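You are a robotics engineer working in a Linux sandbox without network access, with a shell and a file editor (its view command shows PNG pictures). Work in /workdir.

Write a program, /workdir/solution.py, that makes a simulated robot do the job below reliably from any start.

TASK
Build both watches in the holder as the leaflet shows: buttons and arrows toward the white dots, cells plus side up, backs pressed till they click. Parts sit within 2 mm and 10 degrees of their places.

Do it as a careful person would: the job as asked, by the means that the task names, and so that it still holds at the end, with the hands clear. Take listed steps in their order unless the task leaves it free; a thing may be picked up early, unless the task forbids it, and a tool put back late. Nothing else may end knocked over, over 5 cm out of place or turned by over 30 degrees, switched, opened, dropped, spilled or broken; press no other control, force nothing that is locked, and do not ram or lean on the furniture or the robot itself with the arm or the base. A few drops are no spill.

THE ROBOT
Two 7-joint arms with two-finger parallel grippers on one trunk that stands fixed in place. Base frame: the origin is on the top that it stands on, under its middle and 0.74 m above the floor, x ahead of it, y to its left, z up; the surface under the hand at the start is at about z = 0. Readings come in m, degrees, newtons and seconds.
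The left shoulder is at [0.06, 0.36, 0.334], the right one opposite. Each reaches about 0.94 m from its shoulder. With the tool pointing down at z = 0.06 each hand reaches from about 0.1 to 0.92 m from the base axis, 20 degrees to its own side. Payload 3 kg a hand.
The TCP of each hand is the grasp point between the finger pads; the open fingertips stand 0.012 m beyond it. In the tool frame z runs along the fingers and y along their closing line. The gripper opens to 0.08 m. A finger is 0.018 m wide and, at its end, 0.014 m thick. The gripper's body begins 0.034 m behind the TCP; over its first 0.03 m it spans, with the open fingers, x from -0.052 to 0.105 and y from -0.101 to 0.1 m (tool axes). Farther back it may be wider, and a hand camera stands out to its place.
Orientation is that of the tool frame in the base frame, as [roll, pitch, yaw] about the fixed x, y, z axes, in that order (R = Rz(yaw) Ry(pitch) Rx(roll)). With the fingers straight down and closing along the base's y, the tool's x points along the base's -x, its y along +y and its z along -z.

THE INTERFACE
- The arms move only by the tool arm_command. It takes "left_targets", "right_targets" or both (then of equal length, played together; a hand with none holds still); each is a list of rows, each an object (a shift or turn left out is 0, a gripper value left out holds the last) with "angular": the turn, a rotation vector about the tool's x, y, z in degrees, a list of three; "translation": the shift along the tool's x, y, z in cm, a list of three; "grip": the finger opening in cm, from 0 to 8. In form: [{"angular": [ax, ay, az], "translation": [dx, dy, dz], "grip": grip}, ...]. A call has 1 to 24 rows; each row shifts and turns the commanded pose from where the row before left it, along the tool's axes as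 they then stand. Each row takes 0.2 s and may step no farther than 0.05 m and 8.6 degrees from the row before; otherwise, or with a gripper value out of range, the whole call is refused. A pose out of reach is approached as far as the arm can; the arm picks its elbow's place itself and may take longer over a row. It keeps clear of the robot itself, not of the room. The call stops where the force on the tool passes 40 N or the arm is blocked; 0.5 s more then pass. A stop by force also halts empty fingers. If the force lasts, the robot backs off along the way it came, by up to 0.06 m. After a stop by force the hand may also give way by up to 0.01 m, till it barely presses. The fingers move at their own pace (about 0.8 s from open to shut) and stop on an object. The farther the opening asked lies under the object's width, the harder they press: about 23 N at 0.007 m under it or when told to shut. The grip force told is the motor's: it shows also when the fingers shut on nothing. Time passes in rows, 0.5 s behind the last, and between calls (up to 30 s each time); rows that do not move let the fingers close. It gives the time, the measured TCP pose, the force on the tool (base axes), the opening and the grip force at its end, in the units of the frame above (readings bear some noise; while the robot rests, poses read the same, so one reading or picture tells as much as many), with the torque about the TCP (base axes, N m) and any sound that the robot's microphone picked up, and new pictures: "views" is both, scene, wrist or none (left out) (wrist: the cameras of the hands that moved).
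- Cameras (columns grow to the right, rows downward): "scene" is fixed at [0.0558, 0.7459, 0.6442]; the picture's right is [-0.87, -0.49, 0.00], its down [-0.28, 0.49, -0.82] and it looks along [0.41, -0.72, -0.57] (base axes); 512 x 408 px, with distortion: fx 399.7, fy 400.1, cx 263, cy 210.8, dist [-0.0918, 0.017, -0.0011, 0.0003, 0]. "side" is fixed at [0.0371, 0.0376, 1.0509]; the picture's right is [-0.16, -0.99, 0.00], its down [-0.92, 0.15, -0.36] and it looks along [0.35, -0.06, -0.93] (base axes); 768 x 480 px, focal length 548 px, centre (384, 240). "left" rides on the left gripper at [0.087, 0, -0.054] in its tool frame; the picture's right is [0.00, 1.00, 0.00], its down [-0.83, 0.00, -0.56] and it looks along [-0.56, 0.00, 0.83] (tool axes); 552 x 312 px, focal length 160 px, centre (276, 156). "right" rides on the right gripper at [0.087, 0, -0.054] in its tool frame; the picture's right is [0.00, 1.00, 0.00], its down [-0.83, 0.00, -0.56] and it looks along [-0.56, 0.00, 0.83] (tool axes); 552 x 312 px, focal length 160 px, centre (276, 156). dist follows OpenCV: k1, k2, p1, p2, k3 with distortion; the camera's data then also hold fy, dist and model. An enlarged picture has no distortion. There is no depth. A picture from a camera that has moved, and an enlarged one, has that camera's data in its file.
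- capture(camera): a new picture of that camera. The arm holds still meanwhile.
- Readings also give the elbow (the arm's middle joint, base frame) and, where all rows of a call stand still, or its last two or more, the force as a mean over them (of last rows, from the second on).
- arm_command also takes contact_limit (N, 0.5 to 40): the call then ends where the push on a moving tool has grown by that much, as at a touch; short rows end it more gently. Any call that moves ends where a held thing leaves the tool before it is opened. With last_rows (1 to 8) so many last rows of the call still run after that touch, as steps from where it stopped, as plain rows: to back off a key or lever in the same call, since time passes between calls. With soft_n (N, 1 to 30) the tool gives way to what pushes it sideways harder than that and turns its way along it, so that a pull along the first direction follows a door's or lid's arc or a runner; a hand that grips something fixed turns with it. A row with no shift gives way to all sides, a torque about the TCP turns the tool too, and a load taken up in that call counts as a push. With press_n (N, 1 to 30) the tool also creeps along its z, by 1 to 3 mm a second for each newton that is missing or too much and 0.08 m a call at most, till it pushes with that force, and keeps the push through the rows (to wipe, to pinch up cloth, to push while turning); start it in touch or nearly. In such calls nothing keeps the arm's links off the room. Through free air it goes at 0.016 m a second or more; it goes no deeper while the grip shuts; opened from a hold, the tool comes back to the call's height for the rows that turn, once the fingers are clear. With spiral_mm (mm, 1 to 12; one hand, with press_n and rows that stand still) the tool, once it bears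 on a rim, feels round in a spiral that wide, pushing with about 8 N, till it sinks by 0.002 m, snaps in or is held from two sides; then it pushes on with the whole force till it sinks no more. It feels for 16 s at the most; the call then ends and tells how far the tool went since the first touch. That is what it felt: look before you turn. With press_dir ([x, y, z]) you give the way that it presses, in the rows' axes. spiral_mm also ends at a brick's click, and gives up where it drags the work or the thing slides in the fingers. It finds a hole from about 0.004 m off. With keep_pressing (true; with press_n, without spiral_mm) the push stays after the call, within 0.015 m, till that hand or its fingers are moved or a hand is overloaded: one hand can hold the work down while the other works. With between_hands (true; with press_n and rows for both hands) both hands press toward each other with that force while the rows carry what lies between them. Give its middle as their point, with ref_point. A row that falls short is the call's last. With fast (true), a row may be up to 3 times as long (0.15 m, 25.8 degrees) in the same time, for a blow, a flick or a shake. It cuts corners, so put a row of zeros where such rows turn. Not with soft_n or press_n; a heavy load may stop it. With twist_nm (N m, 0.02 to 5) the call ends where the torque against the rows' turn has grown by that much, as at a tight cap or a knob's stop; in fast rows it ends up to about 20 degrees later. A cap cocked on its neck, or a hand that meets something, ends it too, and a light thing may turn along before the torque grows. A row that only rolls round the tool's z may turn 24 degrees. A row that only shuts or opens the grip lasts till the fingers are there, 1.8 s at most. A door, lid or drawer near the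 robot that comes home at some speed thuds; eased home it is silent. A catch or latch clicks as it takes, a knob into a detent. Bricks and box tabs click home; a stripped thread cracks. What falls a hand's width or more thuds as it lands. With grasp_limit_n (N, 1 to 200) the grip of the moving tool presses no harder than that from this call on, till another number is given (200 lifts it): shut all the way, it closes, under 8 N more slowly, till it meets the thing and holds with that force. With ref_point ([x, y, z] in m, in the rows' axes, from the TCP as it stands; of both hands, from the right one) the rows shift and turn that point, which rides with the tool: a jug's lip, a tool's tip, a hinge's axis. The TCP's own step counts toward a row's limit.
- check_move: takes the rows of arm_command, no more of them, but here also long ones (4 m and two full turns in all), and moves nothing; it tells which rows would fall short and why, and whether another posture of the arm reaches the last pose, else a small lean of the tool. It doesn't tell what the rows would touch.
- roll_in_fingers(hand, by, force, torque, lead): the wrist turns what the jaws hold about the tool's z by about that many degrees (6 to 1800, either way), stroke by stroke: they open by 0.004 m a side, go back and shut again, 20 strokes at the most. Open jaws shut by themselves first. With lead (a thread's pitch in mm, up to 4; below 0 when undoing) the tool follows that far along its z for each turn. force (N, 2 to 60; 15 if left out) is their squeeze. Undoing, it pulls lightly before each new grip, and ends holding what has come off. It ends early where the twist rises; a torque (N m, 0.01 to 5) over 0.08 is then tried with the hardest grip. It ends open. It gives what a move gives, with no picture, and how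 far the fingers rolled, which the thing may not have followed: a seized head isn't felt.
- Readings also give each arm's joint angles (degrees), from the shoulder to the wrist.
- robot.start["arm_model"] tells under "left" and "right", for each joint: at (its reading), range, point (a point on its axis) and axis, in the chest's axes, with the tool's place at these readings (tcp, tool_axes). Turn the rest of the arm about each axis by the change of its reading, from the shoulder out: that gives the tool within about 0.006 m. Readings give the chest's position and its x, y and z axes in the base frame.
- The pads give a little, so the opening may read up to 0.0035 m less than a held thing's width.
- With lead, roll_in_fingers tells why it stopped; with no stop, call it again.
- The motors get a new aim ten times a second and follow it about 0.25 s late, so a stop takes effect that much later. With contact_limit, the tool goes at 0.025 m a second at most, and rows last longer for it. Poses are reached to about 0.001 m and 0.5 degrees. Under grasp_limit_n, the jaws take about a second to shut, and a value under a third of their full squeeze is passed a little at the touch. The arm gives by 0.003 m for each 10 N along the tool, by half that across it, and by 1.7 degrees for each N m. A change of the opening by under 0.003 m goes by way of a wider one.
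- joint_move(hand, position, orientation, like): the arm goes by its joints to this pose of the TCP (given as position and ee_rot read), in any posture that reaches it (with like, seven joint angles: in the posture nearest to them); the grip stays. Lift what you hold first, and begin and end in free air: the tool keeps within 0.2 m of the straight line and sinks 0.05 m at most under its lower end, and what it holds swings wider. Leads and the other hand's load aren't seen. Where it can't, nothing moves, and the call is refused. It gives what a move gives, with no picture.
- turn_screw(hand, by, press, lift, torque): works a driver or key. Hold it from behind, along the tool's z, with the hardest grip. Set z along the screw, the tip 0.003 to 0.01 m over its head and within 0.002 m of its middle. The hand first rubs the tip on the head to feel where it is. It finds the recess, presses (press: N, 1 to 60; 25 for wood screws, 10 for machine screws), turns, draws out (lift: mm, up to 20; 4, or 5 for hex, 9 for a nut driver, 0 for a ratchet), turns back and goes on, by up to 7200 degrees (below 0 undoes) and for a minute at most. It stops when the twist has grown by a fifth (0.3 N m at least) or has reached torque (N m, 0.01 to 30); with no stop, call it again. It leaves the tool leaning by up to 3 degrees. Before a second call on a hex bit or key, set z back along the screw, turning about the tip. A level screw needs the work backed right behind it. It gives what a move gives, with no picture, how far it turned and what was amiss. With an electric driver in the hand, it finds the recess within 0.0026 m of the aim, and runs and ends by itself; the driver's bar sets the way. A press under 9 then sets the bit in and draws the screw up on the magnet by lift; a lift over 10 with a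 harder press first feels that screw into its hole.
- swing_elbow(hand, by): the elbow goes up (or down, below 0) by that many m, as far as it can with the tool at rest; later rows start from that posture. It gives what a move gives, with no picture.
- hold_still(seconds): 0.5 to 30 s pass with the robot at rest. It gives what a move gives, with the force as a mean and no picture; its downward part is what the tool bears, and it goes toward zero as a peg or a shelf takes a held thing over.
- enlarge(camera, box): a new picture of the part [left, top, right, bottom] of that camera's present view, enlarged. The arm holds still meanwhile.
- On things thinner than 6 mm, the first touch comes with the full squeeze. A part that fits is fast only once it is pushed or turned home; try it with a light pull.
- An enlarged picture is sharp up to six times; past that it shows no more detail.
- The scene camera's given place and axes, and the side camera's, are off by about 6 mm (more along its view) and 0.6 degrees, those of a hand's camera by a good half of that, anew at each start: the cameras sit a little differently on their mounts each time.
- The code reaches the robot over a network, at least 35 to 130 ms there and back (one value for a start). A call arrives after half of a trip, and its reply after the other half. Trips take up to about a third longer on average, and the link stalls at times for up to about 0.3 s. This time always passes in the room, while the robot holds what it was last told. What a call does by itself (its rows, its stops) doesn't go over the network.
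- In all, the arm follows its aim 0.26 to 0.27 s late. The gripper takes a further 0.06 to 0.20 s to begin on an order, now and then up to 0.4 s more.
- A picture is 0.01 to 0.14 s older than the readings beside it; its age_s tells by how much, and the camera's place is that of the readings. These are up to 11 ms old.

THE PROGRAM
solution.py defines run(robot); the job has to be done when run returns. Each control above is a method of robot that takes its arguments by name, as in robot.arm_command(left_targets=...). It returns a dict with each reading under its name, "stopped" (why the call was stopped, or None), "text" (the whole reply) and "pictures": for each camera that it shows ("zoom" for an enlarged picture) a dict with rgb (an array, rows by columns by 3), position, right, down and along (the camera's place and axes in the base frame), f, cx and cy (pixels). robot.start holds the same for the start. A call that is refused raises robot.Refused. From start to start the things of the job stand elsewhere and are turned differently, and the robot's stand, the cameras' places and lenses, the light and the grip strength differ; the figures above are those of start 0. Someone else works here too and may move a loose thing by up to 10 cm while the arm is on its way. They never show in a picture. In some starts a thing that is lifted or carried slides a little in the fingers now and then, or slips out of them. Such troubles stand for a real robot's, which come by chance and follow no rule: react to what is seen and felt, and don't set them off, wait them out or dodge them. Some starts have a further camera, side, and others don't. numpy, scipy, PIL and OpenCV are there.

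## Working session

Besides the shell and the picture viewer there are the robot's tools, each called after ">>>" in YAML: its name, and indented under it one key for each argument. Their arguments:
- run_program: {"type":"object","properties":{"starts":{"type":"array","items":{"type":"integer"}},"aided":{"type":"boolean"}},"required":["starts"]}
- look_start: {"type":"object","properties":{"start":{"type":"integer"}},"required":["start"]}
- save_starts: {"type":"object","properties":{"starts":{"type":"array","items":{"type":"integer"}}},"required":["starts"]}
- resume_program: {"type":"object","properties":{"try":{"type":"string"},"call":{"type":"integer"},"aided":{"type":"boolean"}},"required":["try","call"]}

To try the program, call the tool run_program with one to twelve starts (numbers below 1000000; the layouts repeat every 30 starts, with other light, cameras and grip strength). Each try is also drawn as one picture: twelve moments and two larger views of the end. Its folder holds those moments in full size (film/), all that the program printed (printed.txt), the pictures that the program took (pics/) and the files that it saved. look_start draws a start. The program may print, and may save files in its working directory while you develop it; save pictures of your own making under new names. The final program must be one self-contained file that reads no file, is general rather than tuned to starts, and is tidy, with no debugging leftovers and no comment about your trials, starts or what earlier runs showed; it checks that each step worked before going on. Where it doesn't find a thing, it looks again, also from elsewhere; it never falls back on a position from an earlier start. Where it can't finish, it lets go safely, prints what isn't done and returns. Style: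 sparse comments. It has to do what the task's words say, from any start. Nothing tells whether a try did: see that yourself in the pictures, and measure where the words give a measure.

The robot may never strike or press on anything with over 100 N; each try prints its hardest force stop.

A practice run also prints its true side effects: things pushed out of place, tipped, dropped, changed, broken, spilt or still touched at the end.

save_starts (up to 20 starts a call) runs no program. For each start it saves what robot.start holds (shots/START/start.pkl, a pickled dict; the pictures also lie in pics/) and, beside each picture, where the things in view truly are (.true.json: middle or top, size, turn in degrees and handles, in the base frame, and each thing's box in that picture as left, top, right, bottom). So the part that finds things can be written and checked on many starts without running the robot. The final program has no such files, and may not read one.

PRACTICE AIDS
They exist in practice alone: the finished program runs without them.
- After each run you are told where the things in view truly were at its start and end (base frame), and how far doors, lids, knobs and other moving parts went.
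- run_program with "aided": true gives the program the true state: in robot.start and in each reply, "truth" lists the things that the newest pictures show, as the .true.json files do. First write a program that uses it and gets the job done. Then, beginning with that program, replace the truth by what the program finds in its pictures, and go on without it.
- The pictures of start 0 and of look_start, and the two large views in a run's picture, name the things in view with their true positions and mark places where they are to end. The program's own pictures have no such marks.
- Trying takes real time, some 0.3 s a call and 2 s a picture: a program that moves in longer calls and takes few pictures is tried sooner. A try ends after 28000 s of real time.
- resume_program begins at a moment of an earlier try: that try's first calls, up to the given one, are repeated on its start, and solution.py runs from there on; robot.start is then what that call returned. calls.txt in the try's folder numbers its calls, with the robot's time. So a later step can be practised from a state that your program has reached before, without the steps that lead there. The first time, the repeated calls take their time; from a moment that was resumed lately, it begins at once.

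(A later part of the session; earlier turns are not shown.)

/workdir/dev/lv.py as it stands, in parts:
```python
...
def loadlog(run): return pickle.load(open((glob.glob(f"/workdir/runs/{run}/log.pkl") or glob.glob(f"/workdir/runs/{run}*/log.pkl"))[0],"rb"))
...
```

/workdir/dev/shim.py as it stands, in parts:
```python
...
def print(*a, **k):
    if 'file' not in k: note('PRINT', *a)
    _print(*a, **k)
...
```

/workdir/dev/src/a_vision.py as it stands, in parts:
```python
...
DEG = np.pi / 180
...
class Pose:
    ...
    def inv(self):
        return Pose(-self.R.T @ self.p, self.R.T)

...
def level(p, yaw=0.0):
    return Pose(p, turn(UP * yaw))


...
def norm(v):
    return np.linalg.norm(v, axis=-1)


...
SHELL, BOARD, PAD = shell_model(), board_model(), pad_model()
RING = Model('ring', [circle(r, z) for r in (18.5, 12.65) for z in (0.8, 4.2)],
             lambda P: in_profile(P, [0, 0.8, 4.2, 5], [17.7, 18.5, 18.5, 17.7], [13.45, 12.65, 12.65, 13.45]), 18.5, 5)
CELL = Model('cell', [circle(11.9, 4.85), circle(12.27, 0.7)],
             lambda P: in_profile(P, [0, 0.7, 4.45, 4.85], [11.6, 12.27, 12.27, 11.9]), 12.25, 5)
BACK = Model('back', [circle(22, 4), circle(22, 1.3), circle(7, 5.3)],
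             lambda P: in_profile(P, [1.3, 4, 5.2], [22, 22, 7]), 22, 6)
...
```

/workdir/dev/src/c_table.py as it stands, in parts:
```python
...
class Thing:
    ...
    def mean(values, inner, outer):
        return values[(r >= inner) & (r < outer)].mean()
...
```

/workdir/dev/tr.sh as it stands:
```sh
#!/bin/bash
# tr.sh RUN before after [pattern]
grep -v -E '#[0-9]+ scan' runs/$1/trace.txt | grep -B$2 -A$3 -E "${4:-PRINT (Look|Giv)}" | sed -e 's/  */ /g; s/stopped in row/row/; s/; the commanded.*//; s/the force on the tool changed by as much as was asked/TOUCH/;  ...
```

>>> run_program:
  starts: [2,3,6,8,9,13]
  aided: true

```text
start 2: the program ran to its end; ended at 364 s after 272 calls; force stops 0; side effects: none; picture: runs/016_start2/film.png
truly, at the start (base frame, m): twin case holder middle [0.355, -0.088, 0.013], turned 175.0 degrees; teal watch shell middle [0.38, 0.235, 0.011], turned -164.0 degrees; green display board middle [0.356, -0.2, 0.014], turned -65.0 degrees; white spacer ring middle [0.29, -0.201, 0.015], turned -90.0 degrees; coin cell middle [0.228, -0.201, 0.015], turned -90.0 degrees; orange watch shell middle [0.419, 0.023, 0.007], turned -167.0 degrees; green display board middle [0.357, -0.268, 0.014], turned -110.0 degrees; white spacer ring middle [0.29, -0.269, 0.015], turned -90.0 degrees; coin cell middle [0.228, -0.269, 0.015], turned -50.0 degrees; steel back cover middle [0.351, 0.158, 0.015], turned -90.0 degrees; steel back cover middle [0.255, 0.159, 0.015], turned -90.0 degrees; watch leaflet middle [0.586, -0.052, 0.133], turned -94.0 degrees; movement tray middle [0.29, -0.235, 0.006], turned -90.0 degrees
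truly, at the end (base frame, m): twin case holder middle [0.355, -0.088, 0.013], turned 175.0 degrees; teal watch shell middle [0.38, 0.235, 0.011], turned -164.0 degrees; green display board middle [0.33, 0.032, 0.002], turned -65.0 degrees; white spacer ring middle [0.29, -0.201, 0.015], turned -90.0 degrees; coin cell middle [0.228, -0.201, 0.015], turned -90.0 degrees; orange watch shell middle [0.419, 0.023, 0.007], turned -167.0 degrees; green display board middle [0.357, -0.268, 0.014], turned -110.0 degrees; white spacer ring middle [0.251, 0.009, 0.003], turned -90.0 degrees; coin cell middle [0.228, -0.269, 0.015], turned -50.0 degrees; steel back cover middle [0.351, 0.158, 0.015], turned -90.0 degrees; steel back cover middle [0.255, 0.159, 0.015], turned -90.0 degrees; case tray middle [0.304, 0.195, 0.006], turned -90.0 degrees; movement tray middle [0.29, -0.235, 0.006], turned -90.0 degrees; watch leaflet middle [0.586, -0.052, 0.133], turned -94.0 degrees
sim 363.6 real 383 cpu 20 calls 272 pictures 92

start 3: the program ran to its end; ended at 364 s after 260 calls; force stops 0; side effects: none; picture: runs/016_start3/film.png
truly, at the start (base frame, m): twin case holder middle [0.368, 0.017, 0.013], turned -111.0 degrees; teal watch shell middle [0.278, 0.396, 0.007], turned 62.0 degrees; green display board middle [0.406, -0.15, 0.014], turned -65.0 degrees; white spacer ring middle [0.34, -0.151, 0.015], turned -90.0 degrees; coin cell middle [0.278, -0.151, 0.015], turned -90.0 degrees; orange watch shell middle [0.425, 0.369, 0.007], turned 82.0 degrees; green display board middle [0.406, -0.218, 0.014], turned -110.0 degrees; white spacer ring middle [0.34, -0.219, 0.015], turned -90.0 degrees; coin cell middle [0.278, -0.219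, 0.015], turned -50.0 degrees; steel back cover middle [0.388, 0.209, 0.015], turned -90.0 degrees; steel back cover middle [0.292, 0.209, 0.015], turned -90.0 degrees; watch leaflet middle [0.624, 0.05, 0.133], turned -82.0 degrees; movement tray middle [0.34, -0.185, 0.006], turned -90.0 degrees; case tray middle [0.34, 0.245, 0.006], turned -90.0 degrees
truly, at the end (base frame, m): twin case holder middle [0.368, 0.017, 0.013], turned -111.0 degrees; teal watch shell middle [0.278, 0.396, 0.007], turned 62.0 degrees; green display board middle [0.198, 0.081, 0.002], turned -49.0 degrees; white spacer ring middle [0.34, -0.151, 0.015], turned -90.0 degrees; coin cell middle [0.201, -0.04, 0.003], turned -90.0 degrees; orange watch shell middle [0.425, 0.369, 0.007], turned 82.0 degrees; green display board middle [0.406, -0.218, 0.014], turned -110.0 degrees; white spacer ring middle [0.28, 0.1, 0.003], turned -90.0 degrees; coin cell middle [0.278, -0.219, 0.015], turned -50.0 degrees; steel back cover middle [0.388, 0.209, 0.015], turned -90.0 degrees; steel back cover middle [0.25, 0.019, 0.003], turned -90.0 degrees; case tray middle [0.34, 0.245, 0.006], turned -90.0 degrees; movement tray middle [0.34, -0.185, 0.006], turned -90.0 degrees; watch leaflet middle [0.624, 0.05, 0.133], turned -82.0 degrees
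sim 363.3 real 394 cpu 20 calls 260 pictures 96

start 6: the program ran to its end; ended at 367 s after 277 calls; force stops 0; side effects: none; picture: runs/016_start6/film.png
truly, at the start (base frame, m): twin case holder middle [0.369, 0.091, 0.013], turned 175.0 degrees; teal watch shell middle [0.145, 0.134, 0.007], turned 88.0 degrees; green display board middle [0.403, -0.142, 0.014], turned -62.0 degrees; white spacer ring middle [0.337, -0.147, 0.015], turned -87.0 degrees; coin cell middle [0.275, -0.151, 0.015], turned -87.0 degrees; orange watch shell middle [0.336, -0.014, 0.007], turned -57.0 degrees; green display board middle [0.407, -0.21, 0.014], turned -107.0 degrees; white spacer ring middle [0.341, -0.215, 0.015], turned -87.0 degrees; coin cell middle [0.279, -0.218, 0.015], turned -47.0 degrees; steel back cover middle [0.388, 0.209, 0.015], turned -90.0 degrees; steel back cover middle [0.292, 0.209, 0.015], turned -90.0 degrees; watch leaflet middle [0.634, -0.062, 0.133], turned -84.0 degrees; case tray middle [0.34, 0.245, 0.006], turned -90.0 degrees; movement tray middle [0.339, -0.181, 0.006], turned -87.0 degrees
truly, at the end (base frame, m): twin case holder middle [0.29, 0.079, 0.013], turned 173.0 degrees; teal watch shell middle [0.145, 0.134, 0.007], turned 88.0 degrees; green display board middle [0.403, -0.142, 0.014], turned -62.0 degrees; white spacer ring middle [0.43, -0.03, 0.003], turned -86.0 degrees; coin cell middle [0.275, -0.151, 0.015], turned -87.0 degrees; orange watch shell middle [0.336, -0.014, 0.007], turned -57.0 degrees; green display board middle [0.191, -0.051, 0.002], turned -100.0 degrees; white spacer ring middle [0.341, -0.215, 0.015], turned -87.0 degrees; coin cell middle [0.179, 0.059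, 0.003], turned -47.0 degrees; steel back cover middle [0.388, 0.209, 0.015], turned -90.0 degrees; steel back cover middle [0.241, 0.012, 0.003], turned -89.0 degrees; movement tray middle [0.339, -0.181, 0.006], turned -87.0 degrees; case tray middle [0.34, 0.245, 0.006], turned -90.0 degrees; watch leaflet middle [0.634, -0.062, 0.133], turned -84.0 degrees
sim 366.9 real 397 cpu 20 calls 277 pictures 97

start 8: the program ran to its end; ended at 431 s after 437 calls; force stops 1, the hardest at 40 N; side effects: none; picture: runs/016_start8/film.png
truly, at the start (base frame, m): twin case holder middle [0.198, -0.07, 0.013], turned -46.0 degrees; teal watch shell middle [0.36, -0.014, 0.007], turned -60.0 degrees; green display board middle [0.365, -0.249, 0.014], turned -65.0 degrees; white spacer ring middle [0.3, -0.25, 0.015], turned -90.0 degrees; coin cell middle [0.238, -0.251, 0.015], turned -90.0 degrees; orange watch shell middle [0.424, 0.304, 0.007], turned 30.0 degrees; green display board middle [0.367, -0.317, 0.014], turned -110.0 degrees; white spacer ring middle [0.3, -0.318, 0.015], turned -90.0 degrees; coin cell middle [0.238, -0.319, 0.015], turned -50.0 degrees; steel back cover middle [0.338, 0.109, 0.015], turned -90.0 degrees; steel back cover middle [0.242, 0.109, 0.015], turned -90.0 degrees; watch leaflet middle [0.587, -0.007, 0.133], turned -87.0 degrees; movement tray middle [0.3, -0.284, 0.006], turned -90.0 degrees
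truly, at the end (base frame, m): twin case holder middle [0.198, -0.07, 0.013], turned -46.0 degrees; teal watch shell middle [0.36, -0.014, 0.007], turned -60.0 degrees; green display board middle [0.39, -0.13, 0.002], turned -75.0 degrees; white spacer ring middle [0.295, -0.255, 0.015], turned -94.0 degrees; coin cell middle [0.238, -0.251, 0.015], turned -90.0 degrees; orange watch shell middle [0.424, 0.304, 0.007], turned 30.0 degrees; green display board middle [0.367, -0.317, 0.014], turned -110.0 degrees; white spacer ring middle [0.311, 0.17, 0.007], turned -71.0 degrees; coin cell middle [0.326, 0.289, 0.003], turned 121.0 degrees; steel back cover middle [0.271, -0.009, 0.003], turned -91.0 degrees; steel back cover middle [0.242, 0.109, 0.015], turned -90.0 degrees; movement tray middle [0.3, -0.284, 0.006], turned -90.0 degrees; watch leaflet middle [0.587, -0.007, 0.133], turned -87.0 degrees; case tray middle [0.29, 0.145, 0.006], turned -90.0 degrees
sim 431.3 real 548 cpu 58 calls 437 pictures 233

start 9: the program ran to its end; ended at 335 s after 251 calls; force stops 0; side effects: none; picture: runs/016_start9/film.png
truly, at the start (base frame, m): twin case holder middle [0.197, -0.018, 0.013], turned -5.0 degrees; teal watch shell middle [0.475, 0.005, 0.007], turned -178.0 degrees; green display board middle [0.406, -0.15, 0.014], turned -65.0 degrees; white spacer ring middle [0.34, -0.151, 0.015], turned -90.0 degrees; coin cell middle [0.278, -0.151, 0.015], turned -90.0 degrees; orange watch shell middle [0.375, 0.43, 0.007], turned -173.0 degrees; green display board middle [0.406, -0.218, 0.014], turned -110.0 degrees; white spacer ring middle [0.34, -0.219, 0.015], turned -90.0 degrees; coin cell middle [0.278, -0.219,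 0.015], turned -50.0 degrees; steel back cover middle [0.388, 0.209, 0.015], turned -90.0 degrees; steel back cover middle [0.292, 0.209, 0.015], turned -90.0 degrees; watch leaflet middle [0.639, -0.03, 0.133], turned -94.0 degrees; movement tray middle [0.34, -0.185, 0.006], turned -90.0 degrees; case tray middle [0.34, 0.245, 0.006], turned -90.0 degrees
truly, at the end (base frame, m): twin case holder middle [0.197, -0.018, 0.013], turned -5.0 degrees; teal watch shell middle [0.475, 0.005, 0.007], turned -178.0 degrees; green display board middle [0.392, -0.037, 0.002], turned -70.0 degrees; white spacer ring middle [0.431, 0.08, 0.003], turned -89.0 degrees; coin cell middle [0.278, -0.151, 0.015], turned -90.0 degrees; orange watch shell middle [0.375, 0.43, 0.007], turned -173.0 degrees; green display board middle [0.406, -0.218, 0.014], turned -110.0 degrees; white spacer ring middle [0.34, -0.219, 0.015], turned -90.0 degrees; coin cell middle [0.278, -0.219, 0.015], turned -50.0 degrees; steel back cover middle [0.388, 0.209, 0.015], turned -90.0 degrees; steel back cover middle [0.292, 0.209, 0.015], turned -90.0 degrees; case tray middle [0.34, 0.245, 0.006], turned -90.0 degrees; watch leaflet middle [0.639, -0.03, 0.133], turned -94.0 degrees; movement tray middle [0.34, -0.185, 0.006], turned -90.0 degrees
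sim 335.3 real 365 cpu 20 calls 251 pictures 92

start 13: the program ran to its end; ended at 373 s after 299 calls; force stops 0; side effects: none; picture: runs/016_start13/film.png
truly, at the start (base frame, m): twin case holder middle [0.142, 0.034, 0.013], turned -82.0 degrees; teal watch shell middle [0.38, 0.123, 0.007], turned 83.0 degrees; green display board middle [0.361, -0.153, 0.014], turned -65.0 degrees; white spacer ring middle [0.295, -0.155, 0.015], turned -90.0 degrees; coin cell middle [0.233, -0.155, 0.015], turned -90.0 degrees; orange watch shell middle [0.282, 0.011, 0.007], turned 82.0 degrees; green display board middle [0.362, -0.221, 0.014], turned -110.0 degrees; white spacer ring middle [0.296, -0.223, 0.015], turned -90.0 degrees; coin cell middle [0.234, -0.223, 0.015], turned -50.0 degrees; steel back cover middle [0.338, 0.209, 0.015], turned -90.0 degrees; steel back cover middle [0.242, 0.209, 0.015], turned -90.0 degrees; watch leaflet middle [0.567, 0.002, 0.133], turned -84.0 degrees; movement tray middle [0.296, -0.189, 0.006], turned -90.0 degrees
truly, at the end (base frame, m): twin case holder middle [0.142, 0.034, 0.013], turned -82.0 degrees; teal watch shell middle [0.38, 0.123, 0.007], turned 83.0 degrees; green display board middle [0.25, -0.059, 0.002], turned -66.0 degrees; white spacer ring middle [0.231, 0.11, 0.003], turned -95.0 degrees; coin cell middle [0.233, -0.155, 0.015], turned -90.0 degrees; orange watch shell middle [0.282, 0.011, 0.007], turned 82.0 degrees; green display board middle [0.362, -0.221, 0.014], turned -110.0 degrees; white spacer ring middle [0.296, -0.223, 0.015], turned -90.0 degrees; coin cell middle [0.288, 0.09, 0.003], turned -65.0 degrees; steel back cover middle [0.338, 0.209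, 0.015], turned -90.0 degrees; steel back cover middle [0.37, 0.041, 0.003], turned -105.0 degrees; movement tray middle [0.296, -0.189, 0.006], turned -90.0 degrees; case tray middle [0.29, 0.245, 0.006], turned -90.0 degrees; watch leaflet middle [0.567, 0.002, 0.133], turned -84.0 degrees
sim 372.9 real 410 cpu 30 calls 299 pictures 123
```

```bash
cd /workdir && for s in 2 3 6 8 9 13; do echo "== $s"; cat runs/016_start$s/out.txt | tr '\n' '|' | sed 's/  */ /g'; echo; done; dev/tr.sh 016_start8 3 1 'STOPPED.*(40|passed|over)' | head -20
```

```text
== 2
board7 w36.3 c-46|board7 w36.9 c-65|board7 w36.4 c-65|board7 w36.7 c-65|board7 w36.6 c-65|board200 w35.6 c-65|board200 w35.8 c-65|board200 w35.4 c-65|board200 w35.8 c-65|ring200 w35.4 c55|ring200 w35.7 c60
== 3
ring200 w35.2 c-75|back200 w41.9 c-55|cell200 w22.9 c-70|ring200 w35.8 c-60|board7 w35.3 c5|board200 w35.1 c14|board7 w35.6 c14|board200 w35.1 c13|board7 w35.2 c8|board200 w35.6 c17|board7 w36.2 c17 SLID [ 0.1 -0.2 0.1] 6|board200 w36.0 c44
== 6
ring200 w35.2 c-70|back200 w41.8 c-55|cell200 w22.9 c-90|ring200 w35.9 c71|board7 w35.3 c-8|board200 w34.7 c8|board7 w35.2 c8|board200 w33.6 c2 SLID [-0.4 0. 0.6] 2|board7 w34.2 c0|board200 w33.7 c-0|board7 w34.6 c0|board200 w34.1 c0
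== 8
ring200 w35.4 c70 TROUBLE the left hand did not get th at [ 307.9 -406.9 74.9]|back200 w41.8 c50|cell200 w22.4 c-80 TROUBLE there is no place to put the at [ 238.9 -319.2 75.6]|ring200 w34.8 c60|board7 TROUBLE the board has left the finge at [ 366. -249.7 75.7]|board200 TROUBLE the board has left the finge at [ 336.1 -231.6 74.5]|board7 w36.1 c42|board200 w35.8 c-78|board7 w36.2 c-78|board200 TROUBLE the board has left the finge at [ 391.7 -131.2 24.2]|board7 w35.2 c6|board200 w32.9 c-0
== 9
board7 w36.0 c-23|board7 w35.3 c-7|board7 w35.2 c-7|board7 w34.9 c-6|board7 w34.6 c-6|board200 w34.1 c-5|board200 w33.4 c-2 SLID [-0.3 -0.1 0.3] 2|board200 w33.6 c0|board200 w33.5 c0|ring200 w35.5 c-70|ring200 w35.5 c-65
== 13
ring200 w35.7 c-85|back200 w41.9 c-45|cell200 w22.9 c-75 TROUBLE the left hand did not get th at [ 235.4 -244.9 75.9]|ring200 w35.7 c-60|board7 w36.3 c-20|board200 w35.9 c-25|board7 w36.5 c-25|board200 w35.8 c-25|board7 w36.3 c-25|board200 w35.7 c-24|board7 w36.6 c-24|board200 w35.7 c-24
 142.3 c159 l travel<survey True [321.5 269.2 332.7] y0 err [1.5 -0.8 2.7] w22.1 F [0.1 -0.1 -0.3] q [-18 -42 29 150 19 90 -3]
 142.3 c168 SURVEY missing [] leaflet [484.8 -11.5 0. ] y3.0 t[0. 0.] ring[298 -253 15] board[364 -252 14] board[364 -320 14] cell[236 -250 
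 149.9 c170 l travel<set_aside True [329.2 291.3 75.6] y0 err [-0.8 1.3 0.6] w22.1 F [0.2 0. -0.2] q [-29 1 41 164 7 35 7]
 153.2 c171 STOPPED row 14 (left hand): the force on the tool passed its limit at 40 N (the readings are from after the stop)
 153.2 c171 l set_aside<recover False [330.3 289.4 15. ] y0 err [0.3 -0.6 5.5] w22.4 F [-0.3 0.7 0.6]
```

```bash
cd /workdir && cat > dev/zs.py <<'E'
import re,glob,sys,numpy as np
from collections import defaultdict
D=defaultdict(list)
for run in sorted(sum((glob.glob(f'runs/{r}*') for r in sys.argv[1:]),[])):
    hand='?'
    for l in open(run+'/trace.txt'):
        m=re.search(r'move (.) ',l)
        if m: hand=m[1]
        m=re.search(r'#(\d+) see<pick (\w+) \[(.*?)\] y(\S+) t\[(.*?)\]',l)
        if m and np.hypot(*map(float,m[5].split()))<3:
            z=float(m[3].split()[2]); lv=min((0,4,12) if m[2]=='shell' else (0,12),key=lambda v:abs(v-z))
            if abs(z-lv)<3.5: D[m[2],'pick',lv].append(z-lv); D['run',run[5:],hand].append(f'{m[2][:2]}{z-lv:.1f}')
        m=re.search(r'INSPECT \w+ (\w+) \[(.*?)\].*seated True',l)
        if m: D[m[1],'insp',0].append(float(m[2].split()[2]))
for k,v in sorted(D.items(),key=str):
    if k[0]!='run': print(k,len(v),f'{np.mean(v):.2f} sd {np.std(v):.2f} [{min(v):.1f} {max(v):.1f}]')
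    elif k[1][:3]=='016': print(k[1:],' '.join(v))
E
python dev/zs.py 014 015 016; dev/tr.sh 016_start8 6 0 'CYCLE.*(TROUBLE the left|no place)'; dev/tr.sh 016_start13 3 0 'CYCLE.*(TROUBLE the left|no place)'
```

```text
('back', 'insp', 0) 35 13.07 sd 0.64 [11.8 14.2]
('back', 'pick', 12) 16 0.60 sd 0.19 [0.3 0.9]
('board', 'insp', 0) 16 2.68 sd 0.19 [2.2 3.0]
('board', 'pick', 0) 50 0.79 sd 0.25 [0.4 1.4]
('board', 'pick', 12) 25 1.20 sd 0.36 [0.1 1.7]
('cell', 'insp', 0) 18 6.18 sd 0.15 [5.7 6.4]
('cell', 'pick', 0) 2 1.25 sd 0.95 [0.3 2.2]
('cell', 'pick', 12) 20 0.47 sd 0.18 [0.2 0.8]
('ring', 'insp', 0) 17 6.04 sd 0.39 [5.3 6.8]
('ring', 'pick', 0) 6 0.68 sd 0.18 [0.5 1.0]
('ring', 'pick', 12) 22 0.68 sd 0.16 [0.4 1.0]
('016_start13', 'l') ce0.2 ri0.5 bo0.8 bo0.6 bo0.7 bo0.6 bo0.6 bo0.6 bo0.4 bo0.5
('016_start13', 'r') ri0.6 ba0.6
('016_start2', 'l') ri0.8 ri0.8
('016_start2', 'r') bo0.1 bo0.7 bo0.8 bo0.8 bo0.8 bo0.6 bo0.5 bo0.9 bo0.6
('016_start3', 'r') ri0.5 ba0.4 ce0.4 ri0.5 bo1.0 bo0.5 bo0.7 bo0.7 bo0.7 bo0.5 bo0.8 bo0.7
('016_start6', 'l') ce0.5 ri0.6 bo1.1 bo0.7 bo0.5 bo0.7 bo0.5 bo0.6 bo0.7 bo0.7
('016_start6', 'r') ri1.0 ba0.8
('016_start8', 'l') ri0.7 ba0.8 ce0.7 ri1.0 bo1.6 bo0.8 bo0.9 bo0.8
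('016_start8', 'r') bo0.7 bo1.1
('016_start9', 'r') bo1.7 bo1.1 bo1.4 bo1.1 bo1.0 bo1.2 bo1.4 bo1.2 bo1.1 ri0.8 ri0.7
('shell', 'insp', 0) 22 -0.64 sd 0.23 [-1.3 -0.2]
('shell', 'pick', 0) 29 -0.12 sd 0.16 [-0.5 0.3]
('shell', 'pick', 4) 2 -0.15 sd 0.15 [-0.3 0.0]
 64.8 c78 l travel<set_aside True [380.8 -130.5 74.5] y-0 err [0.8 -0.5 -0.5] w35.4 F [-0.3 -0.2 0.2] q [51 34 2 108 19 51 39]
 68.2 c79 STOPPED row 14 (left hand): TOUCH
 68.2 c79 l set_aside<recover False [380.5 -130. 17.4] y-0 err [0.5 -0. 7.9] w35.1 F [0.3 0.2 0.6]
 71.1 c81 l rise<release True [380.2 -129.8 75. ] y-0 err [-0.3 0.2 0. ] w44.1 F [-0.1 -0.2 0.7]
 71.1 c82 #53 hunt<see ring [376.4 -130.5 1.4] y20.7 t[0. 0.5] 0.91 moved [0.8 -0.6 1.4]
 71.1 c82 SET_ASIDE 
 71.1 c82 CYCLE ring200 w35.4 c70 TROUBLE the left hand did not get th at [307.9 -406.9 74.9]
--
 156.4 c174 #97 hunt<see cell [325.1 289.3 1.1] y169.5 t[-0. -1.7] 0.77 moved [0.1 0.1 -0.3]
 156.4 c174 #97 hunt<see cell [325.7 289.2 -0.1] y169.4 t[-2.2 -1.4] 0.71 moved [0.7 0.1 -1.5]
 156.4 c174 #97 hunt<see cell [325.2 289.3 1. ] y169.7 t[-0.3 -1.9] 0.77 moved [0.1 0.1 -0.4]
 156.4 c174 #97 hunt<see cell [325.1 289.3 1.1] y169.6 t[0.3 -2.1] 0.76 moved [0. 0.1 -0.3]
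 156.4 c174 #97 hunt<see cell [325.3 289.3 0.8] y169.6 t[-0.6 -1.7] 0.76 moved [0.1 0. -0.1]
 156.4 c174 SET_ASIDE 
 156.4 c174 CYCLE cell200 w22.4 c-80 TROUBLE there is no place to put the at [238.9 -319.2 75.6]
 132.2 c125 l rise<release True [290.4 89.8 74.5] y0 err [0.5 0.4 -0.5] w32.0 F [-0.6 -0.3 0.1]
 132.2 c126 #68 hunt<see cell [286.8 89.7 1.8] y-15.5 t[-0. 0.9] 0.90 moved [0.3 0.3 1.8]
 132.2 c126 SET_ASIDE 
 132.2 c126 CYCLE cell200 w22.9 c-75 TROUBLE the left hand did not get th at [235.4 -244.9 75.9]
```

```bash
cd /workdir && cat > dev/bias.py <<'E'
import sys; sys.path.insert(0,'dev'); R=sys.argv[1:]; sys.argv=sys.argv[:1]
from lv import *
from collections import defaultdict
D=defaultdict(list); N=dict(SHELL='shell',BOARD='board',RING='ring',CELL='cell',BACK='cover',PAD='holder')
for run in sorted(sum((glob.glob(f'runs/{r}*') for r in R),[])):
    for l in loadlog(run[5:]):
        if not l['truth'] or l['by'][0]=='scan': continue
        T=Pose(*l['tool'])
        for name,_,out,share in l['fits']:
            if name not in N or share<.8: continue
            q=Pose(*out); c=[t for t in l['truth'] if t['name'].endswith(N[name])]
            if not c or q.tilt>3*DEG: continue
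            t=min(c,key=lambda t:norm(np.array(t['centre'])-q.p)); Q=level(t['centre'],t['yaw']*DEG)
            Q=Q@Pose(({'SHELL':-1.3e-3,'BOARD':1.15e-3,'PAD':.045*np.sign((Q.inv()(q.p))[0])}.get(name,0),0,0))
            e=(q.p-Q.p); held=l['by'][0]=='see_load' and q.p[2]>.0195
            if not held and name!='PAD':
                lv={'SHELL':(0,4,18),'BOARD':(0,12,20),'RING':(0,12,24),'CELL':(0,12,24),'BACK':(0,12,30.7,31.7)}[name]
                e[2]=q.p[2]-min(lv,key=lambda v:abs(v-t['centre'][2]*1e3+globals()[name].height*500))*1e-3
            elif name=='PAD': e[2]=q.p[2]-.018
            else: e[2]+=globals()[name].height/2
            if norm(e)>.004: continue
            e=e@T.R*[1,1,-1]*1e3
            D[name,'held' if held else ('hi' if T.p[2]>.065 else 'lo')+' '+('in' if q.p[2]>.016 else 'rail' if q.p[2]>.008 else 'table')].append(e)
for k,v in sorted(D.items()): print(k,len(v),np.mean(v,0),'sd',np.std(v,0))
E
python dev/bias.py 014 015 016; grep -h -A1 'set_aside.*False' runs/016_start[2369]/trace.txt | grep set_aside | awk '{print $(NF-8), $9, $10}' | head -0; for s in 2 3 6 9; do grep -E 'set_aside<.* False|move . set_aside' runs/016_start$s/trace.txt | sed 's/.*\(True\|False\) \[ *[-0-9.]* *[-0-9.]* *\([-0-9.]*\) *\].*/\2/' | tr '\n' ' '; echo; grep -E 'lower<pick' -A1 runs/016_start$s/trace.txt | grep -B1 rise | grep lower | sed 's/.*\(True\|False\) \[ *[-0-9.]* *[-0-9.]* *\([-0-9.]*\) *\].*/\2/' | tr '\n' ' '; echo; done
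```

```text
('BACK', 'held') 66 [ 0.32 -0.05  0.68] sd [0.33 0.32 0.31]
('BACK', 'hi in') 38 [0.66 0.06 0.82] sd [0.46 0.28 0.55]
('BACK', 'hi rail') 16 [ 0.69 -0.01  0.66] sd [0.36 0.21 0.22]
('BACK', 'hi table') 4 [0.73 0.09 0.58] sd [0.42 0.42 0.18]
('BACK', 'lo in') 1 [1.03 0.16 1.17] sd [0. 0. 0.]
('BACK', 'lo rail') 16 [ 0.59 -0.    0.61] sd [0.27 0.22 0.19]
('BOARD', 'held') 221 [ 0.68 -0.03  0.71] sd [0.36 0.31 0.34]
('BOARD', 'hi in') 18 [ 0.91 -0.25  0.75] sd [0.61 0.32 0.42]
('BOARD', 'hi rail') 25 [0.92 0.1  1.27] sd [0.57 0.33 0.43]
('BOARD', 'hi table') 103 [ 0.72 -0.11  1.09] sd [0.53 0.35 0.43]
('BOARD', 'lo rail') 25 [1.09 0.12 1.2 ] sd [0.6  0.33 0.36]
('BOARD', 'lo table') 50 [ 0.58 -0.04  0.8 ] sd [0.32 0.3  0.25]
('CELL', 'held') 80 [0.48 0.12 0.39] sd [0.45 0.31 0.39]
('CELL', 'hi in') 21 [0.76 0.12 0.4 ] sd [0.64 0.31 0.64]
('CELL', 'hi rail') 19 [0.65 0.02 0.74] sd [0.43 0.27 0.33]
('CELL', 'hi table') 15 [1.38 0.22 1.48] sd [0.73 0.34 0.93]
('CELL', 'lo rail') 20 [0.44 0.11 0.48] sd [0.3  0.24 0.17]
('CELL', 'lo table') 2 [1.43 0.06 1.25] sd [1.42 0.19 0.92]
('PAD', 'hi in') 64 [ 0.34 -0.05  0.45] sd [0.49 0.37 0.33]
('PAD', 'lo in') 56 [ 0.42 -0.06  0.55] sd [0.53 0.42 0.36]
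('RING', 'held') 102 [ 0.87 -0.01  0.45] sd [0.35 0.3  0.32]
('RING', 'hi in') 21 [ 0.05 -0.03 -0.45] sd [1.17 0.26 1.01]
('RING', 'hi rail') 22 [0.77 0.04 0.87] sd [0.43 0.24 0.23]
('RING', 'hi table') 17 [0.76 0.17 0.75] sd [0.41 0.26 0.17]
('RING', 'lo rail') 22 [0.93 0.04 0.67] sd [0.31 0.24 0.16]
('RING', 'lo table') 6 [0.81 0.24 0.69] sd [0.33 0.14 0.16]
('SHELL', 'held') 87 [ 0.64 -0.05  0.17] sd [0.43 0.34 0.34]
('SHELL', 'hi in') 157 [ 0.82  0.06 -0.02] sd [0.56 0.29 0.18]
('SHELL', 'hi table') 37 [ 0.38  0.01 -0.17] sd [0.36 0.28 0.18]
('SHELL', 'lo in') 157 [ 0.84 -0.    0.12] sd [0.45 0.29 0.42]
('SHELL', 'lo table') 31 [ 0.48 -0.01 -0.12] sd [0.31 0.3  0.16]
12.6 13.3 14. 12.8 12.7 14.1 13.9 14.8 13.9 14.6 14.6 
25.4 14.1 14.1 13.4 13.7 14.2 13.9 14. 13.9 26.7 14.5 
13.6 14.7 13.9 13.5 13.3 14. 13.2 13.7 13.1 13.5 13.4 13.8 
25.9 26.7 26. 13.8 25.7 14.1 13.9 13.8 13.5 13.7 13.9 13.6 
14. 15.1 13.3 13.7 13.6 14.1 12.9 14.7 13.6 14. 13.2 14.1 
26.3 27.2 25.5 13.7 26.7 13.8 13.7 14.3 13.8 13.8 13.4 14.3 
14.8 13.9 13.4 13. 13.4 14.3 14.9 14.9 13.8 14.6 14.5 
26.5 14.3 14. 14.1 14.1 14.1 14.4 14.6 14. 26.8 14.8 
```

```bash
cd /workdir && wc -l dev/src/* && ls
```

```text
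  352 dev/src/a_vision.py
  143 dev/src/b_hands.py
  129 dev/src/c_table.py
  140 dev/src/d_plan.py
  444 dev/src/e_job.py
 1208 total
dev
pics
runs
shots
solution.py
start0
view
```

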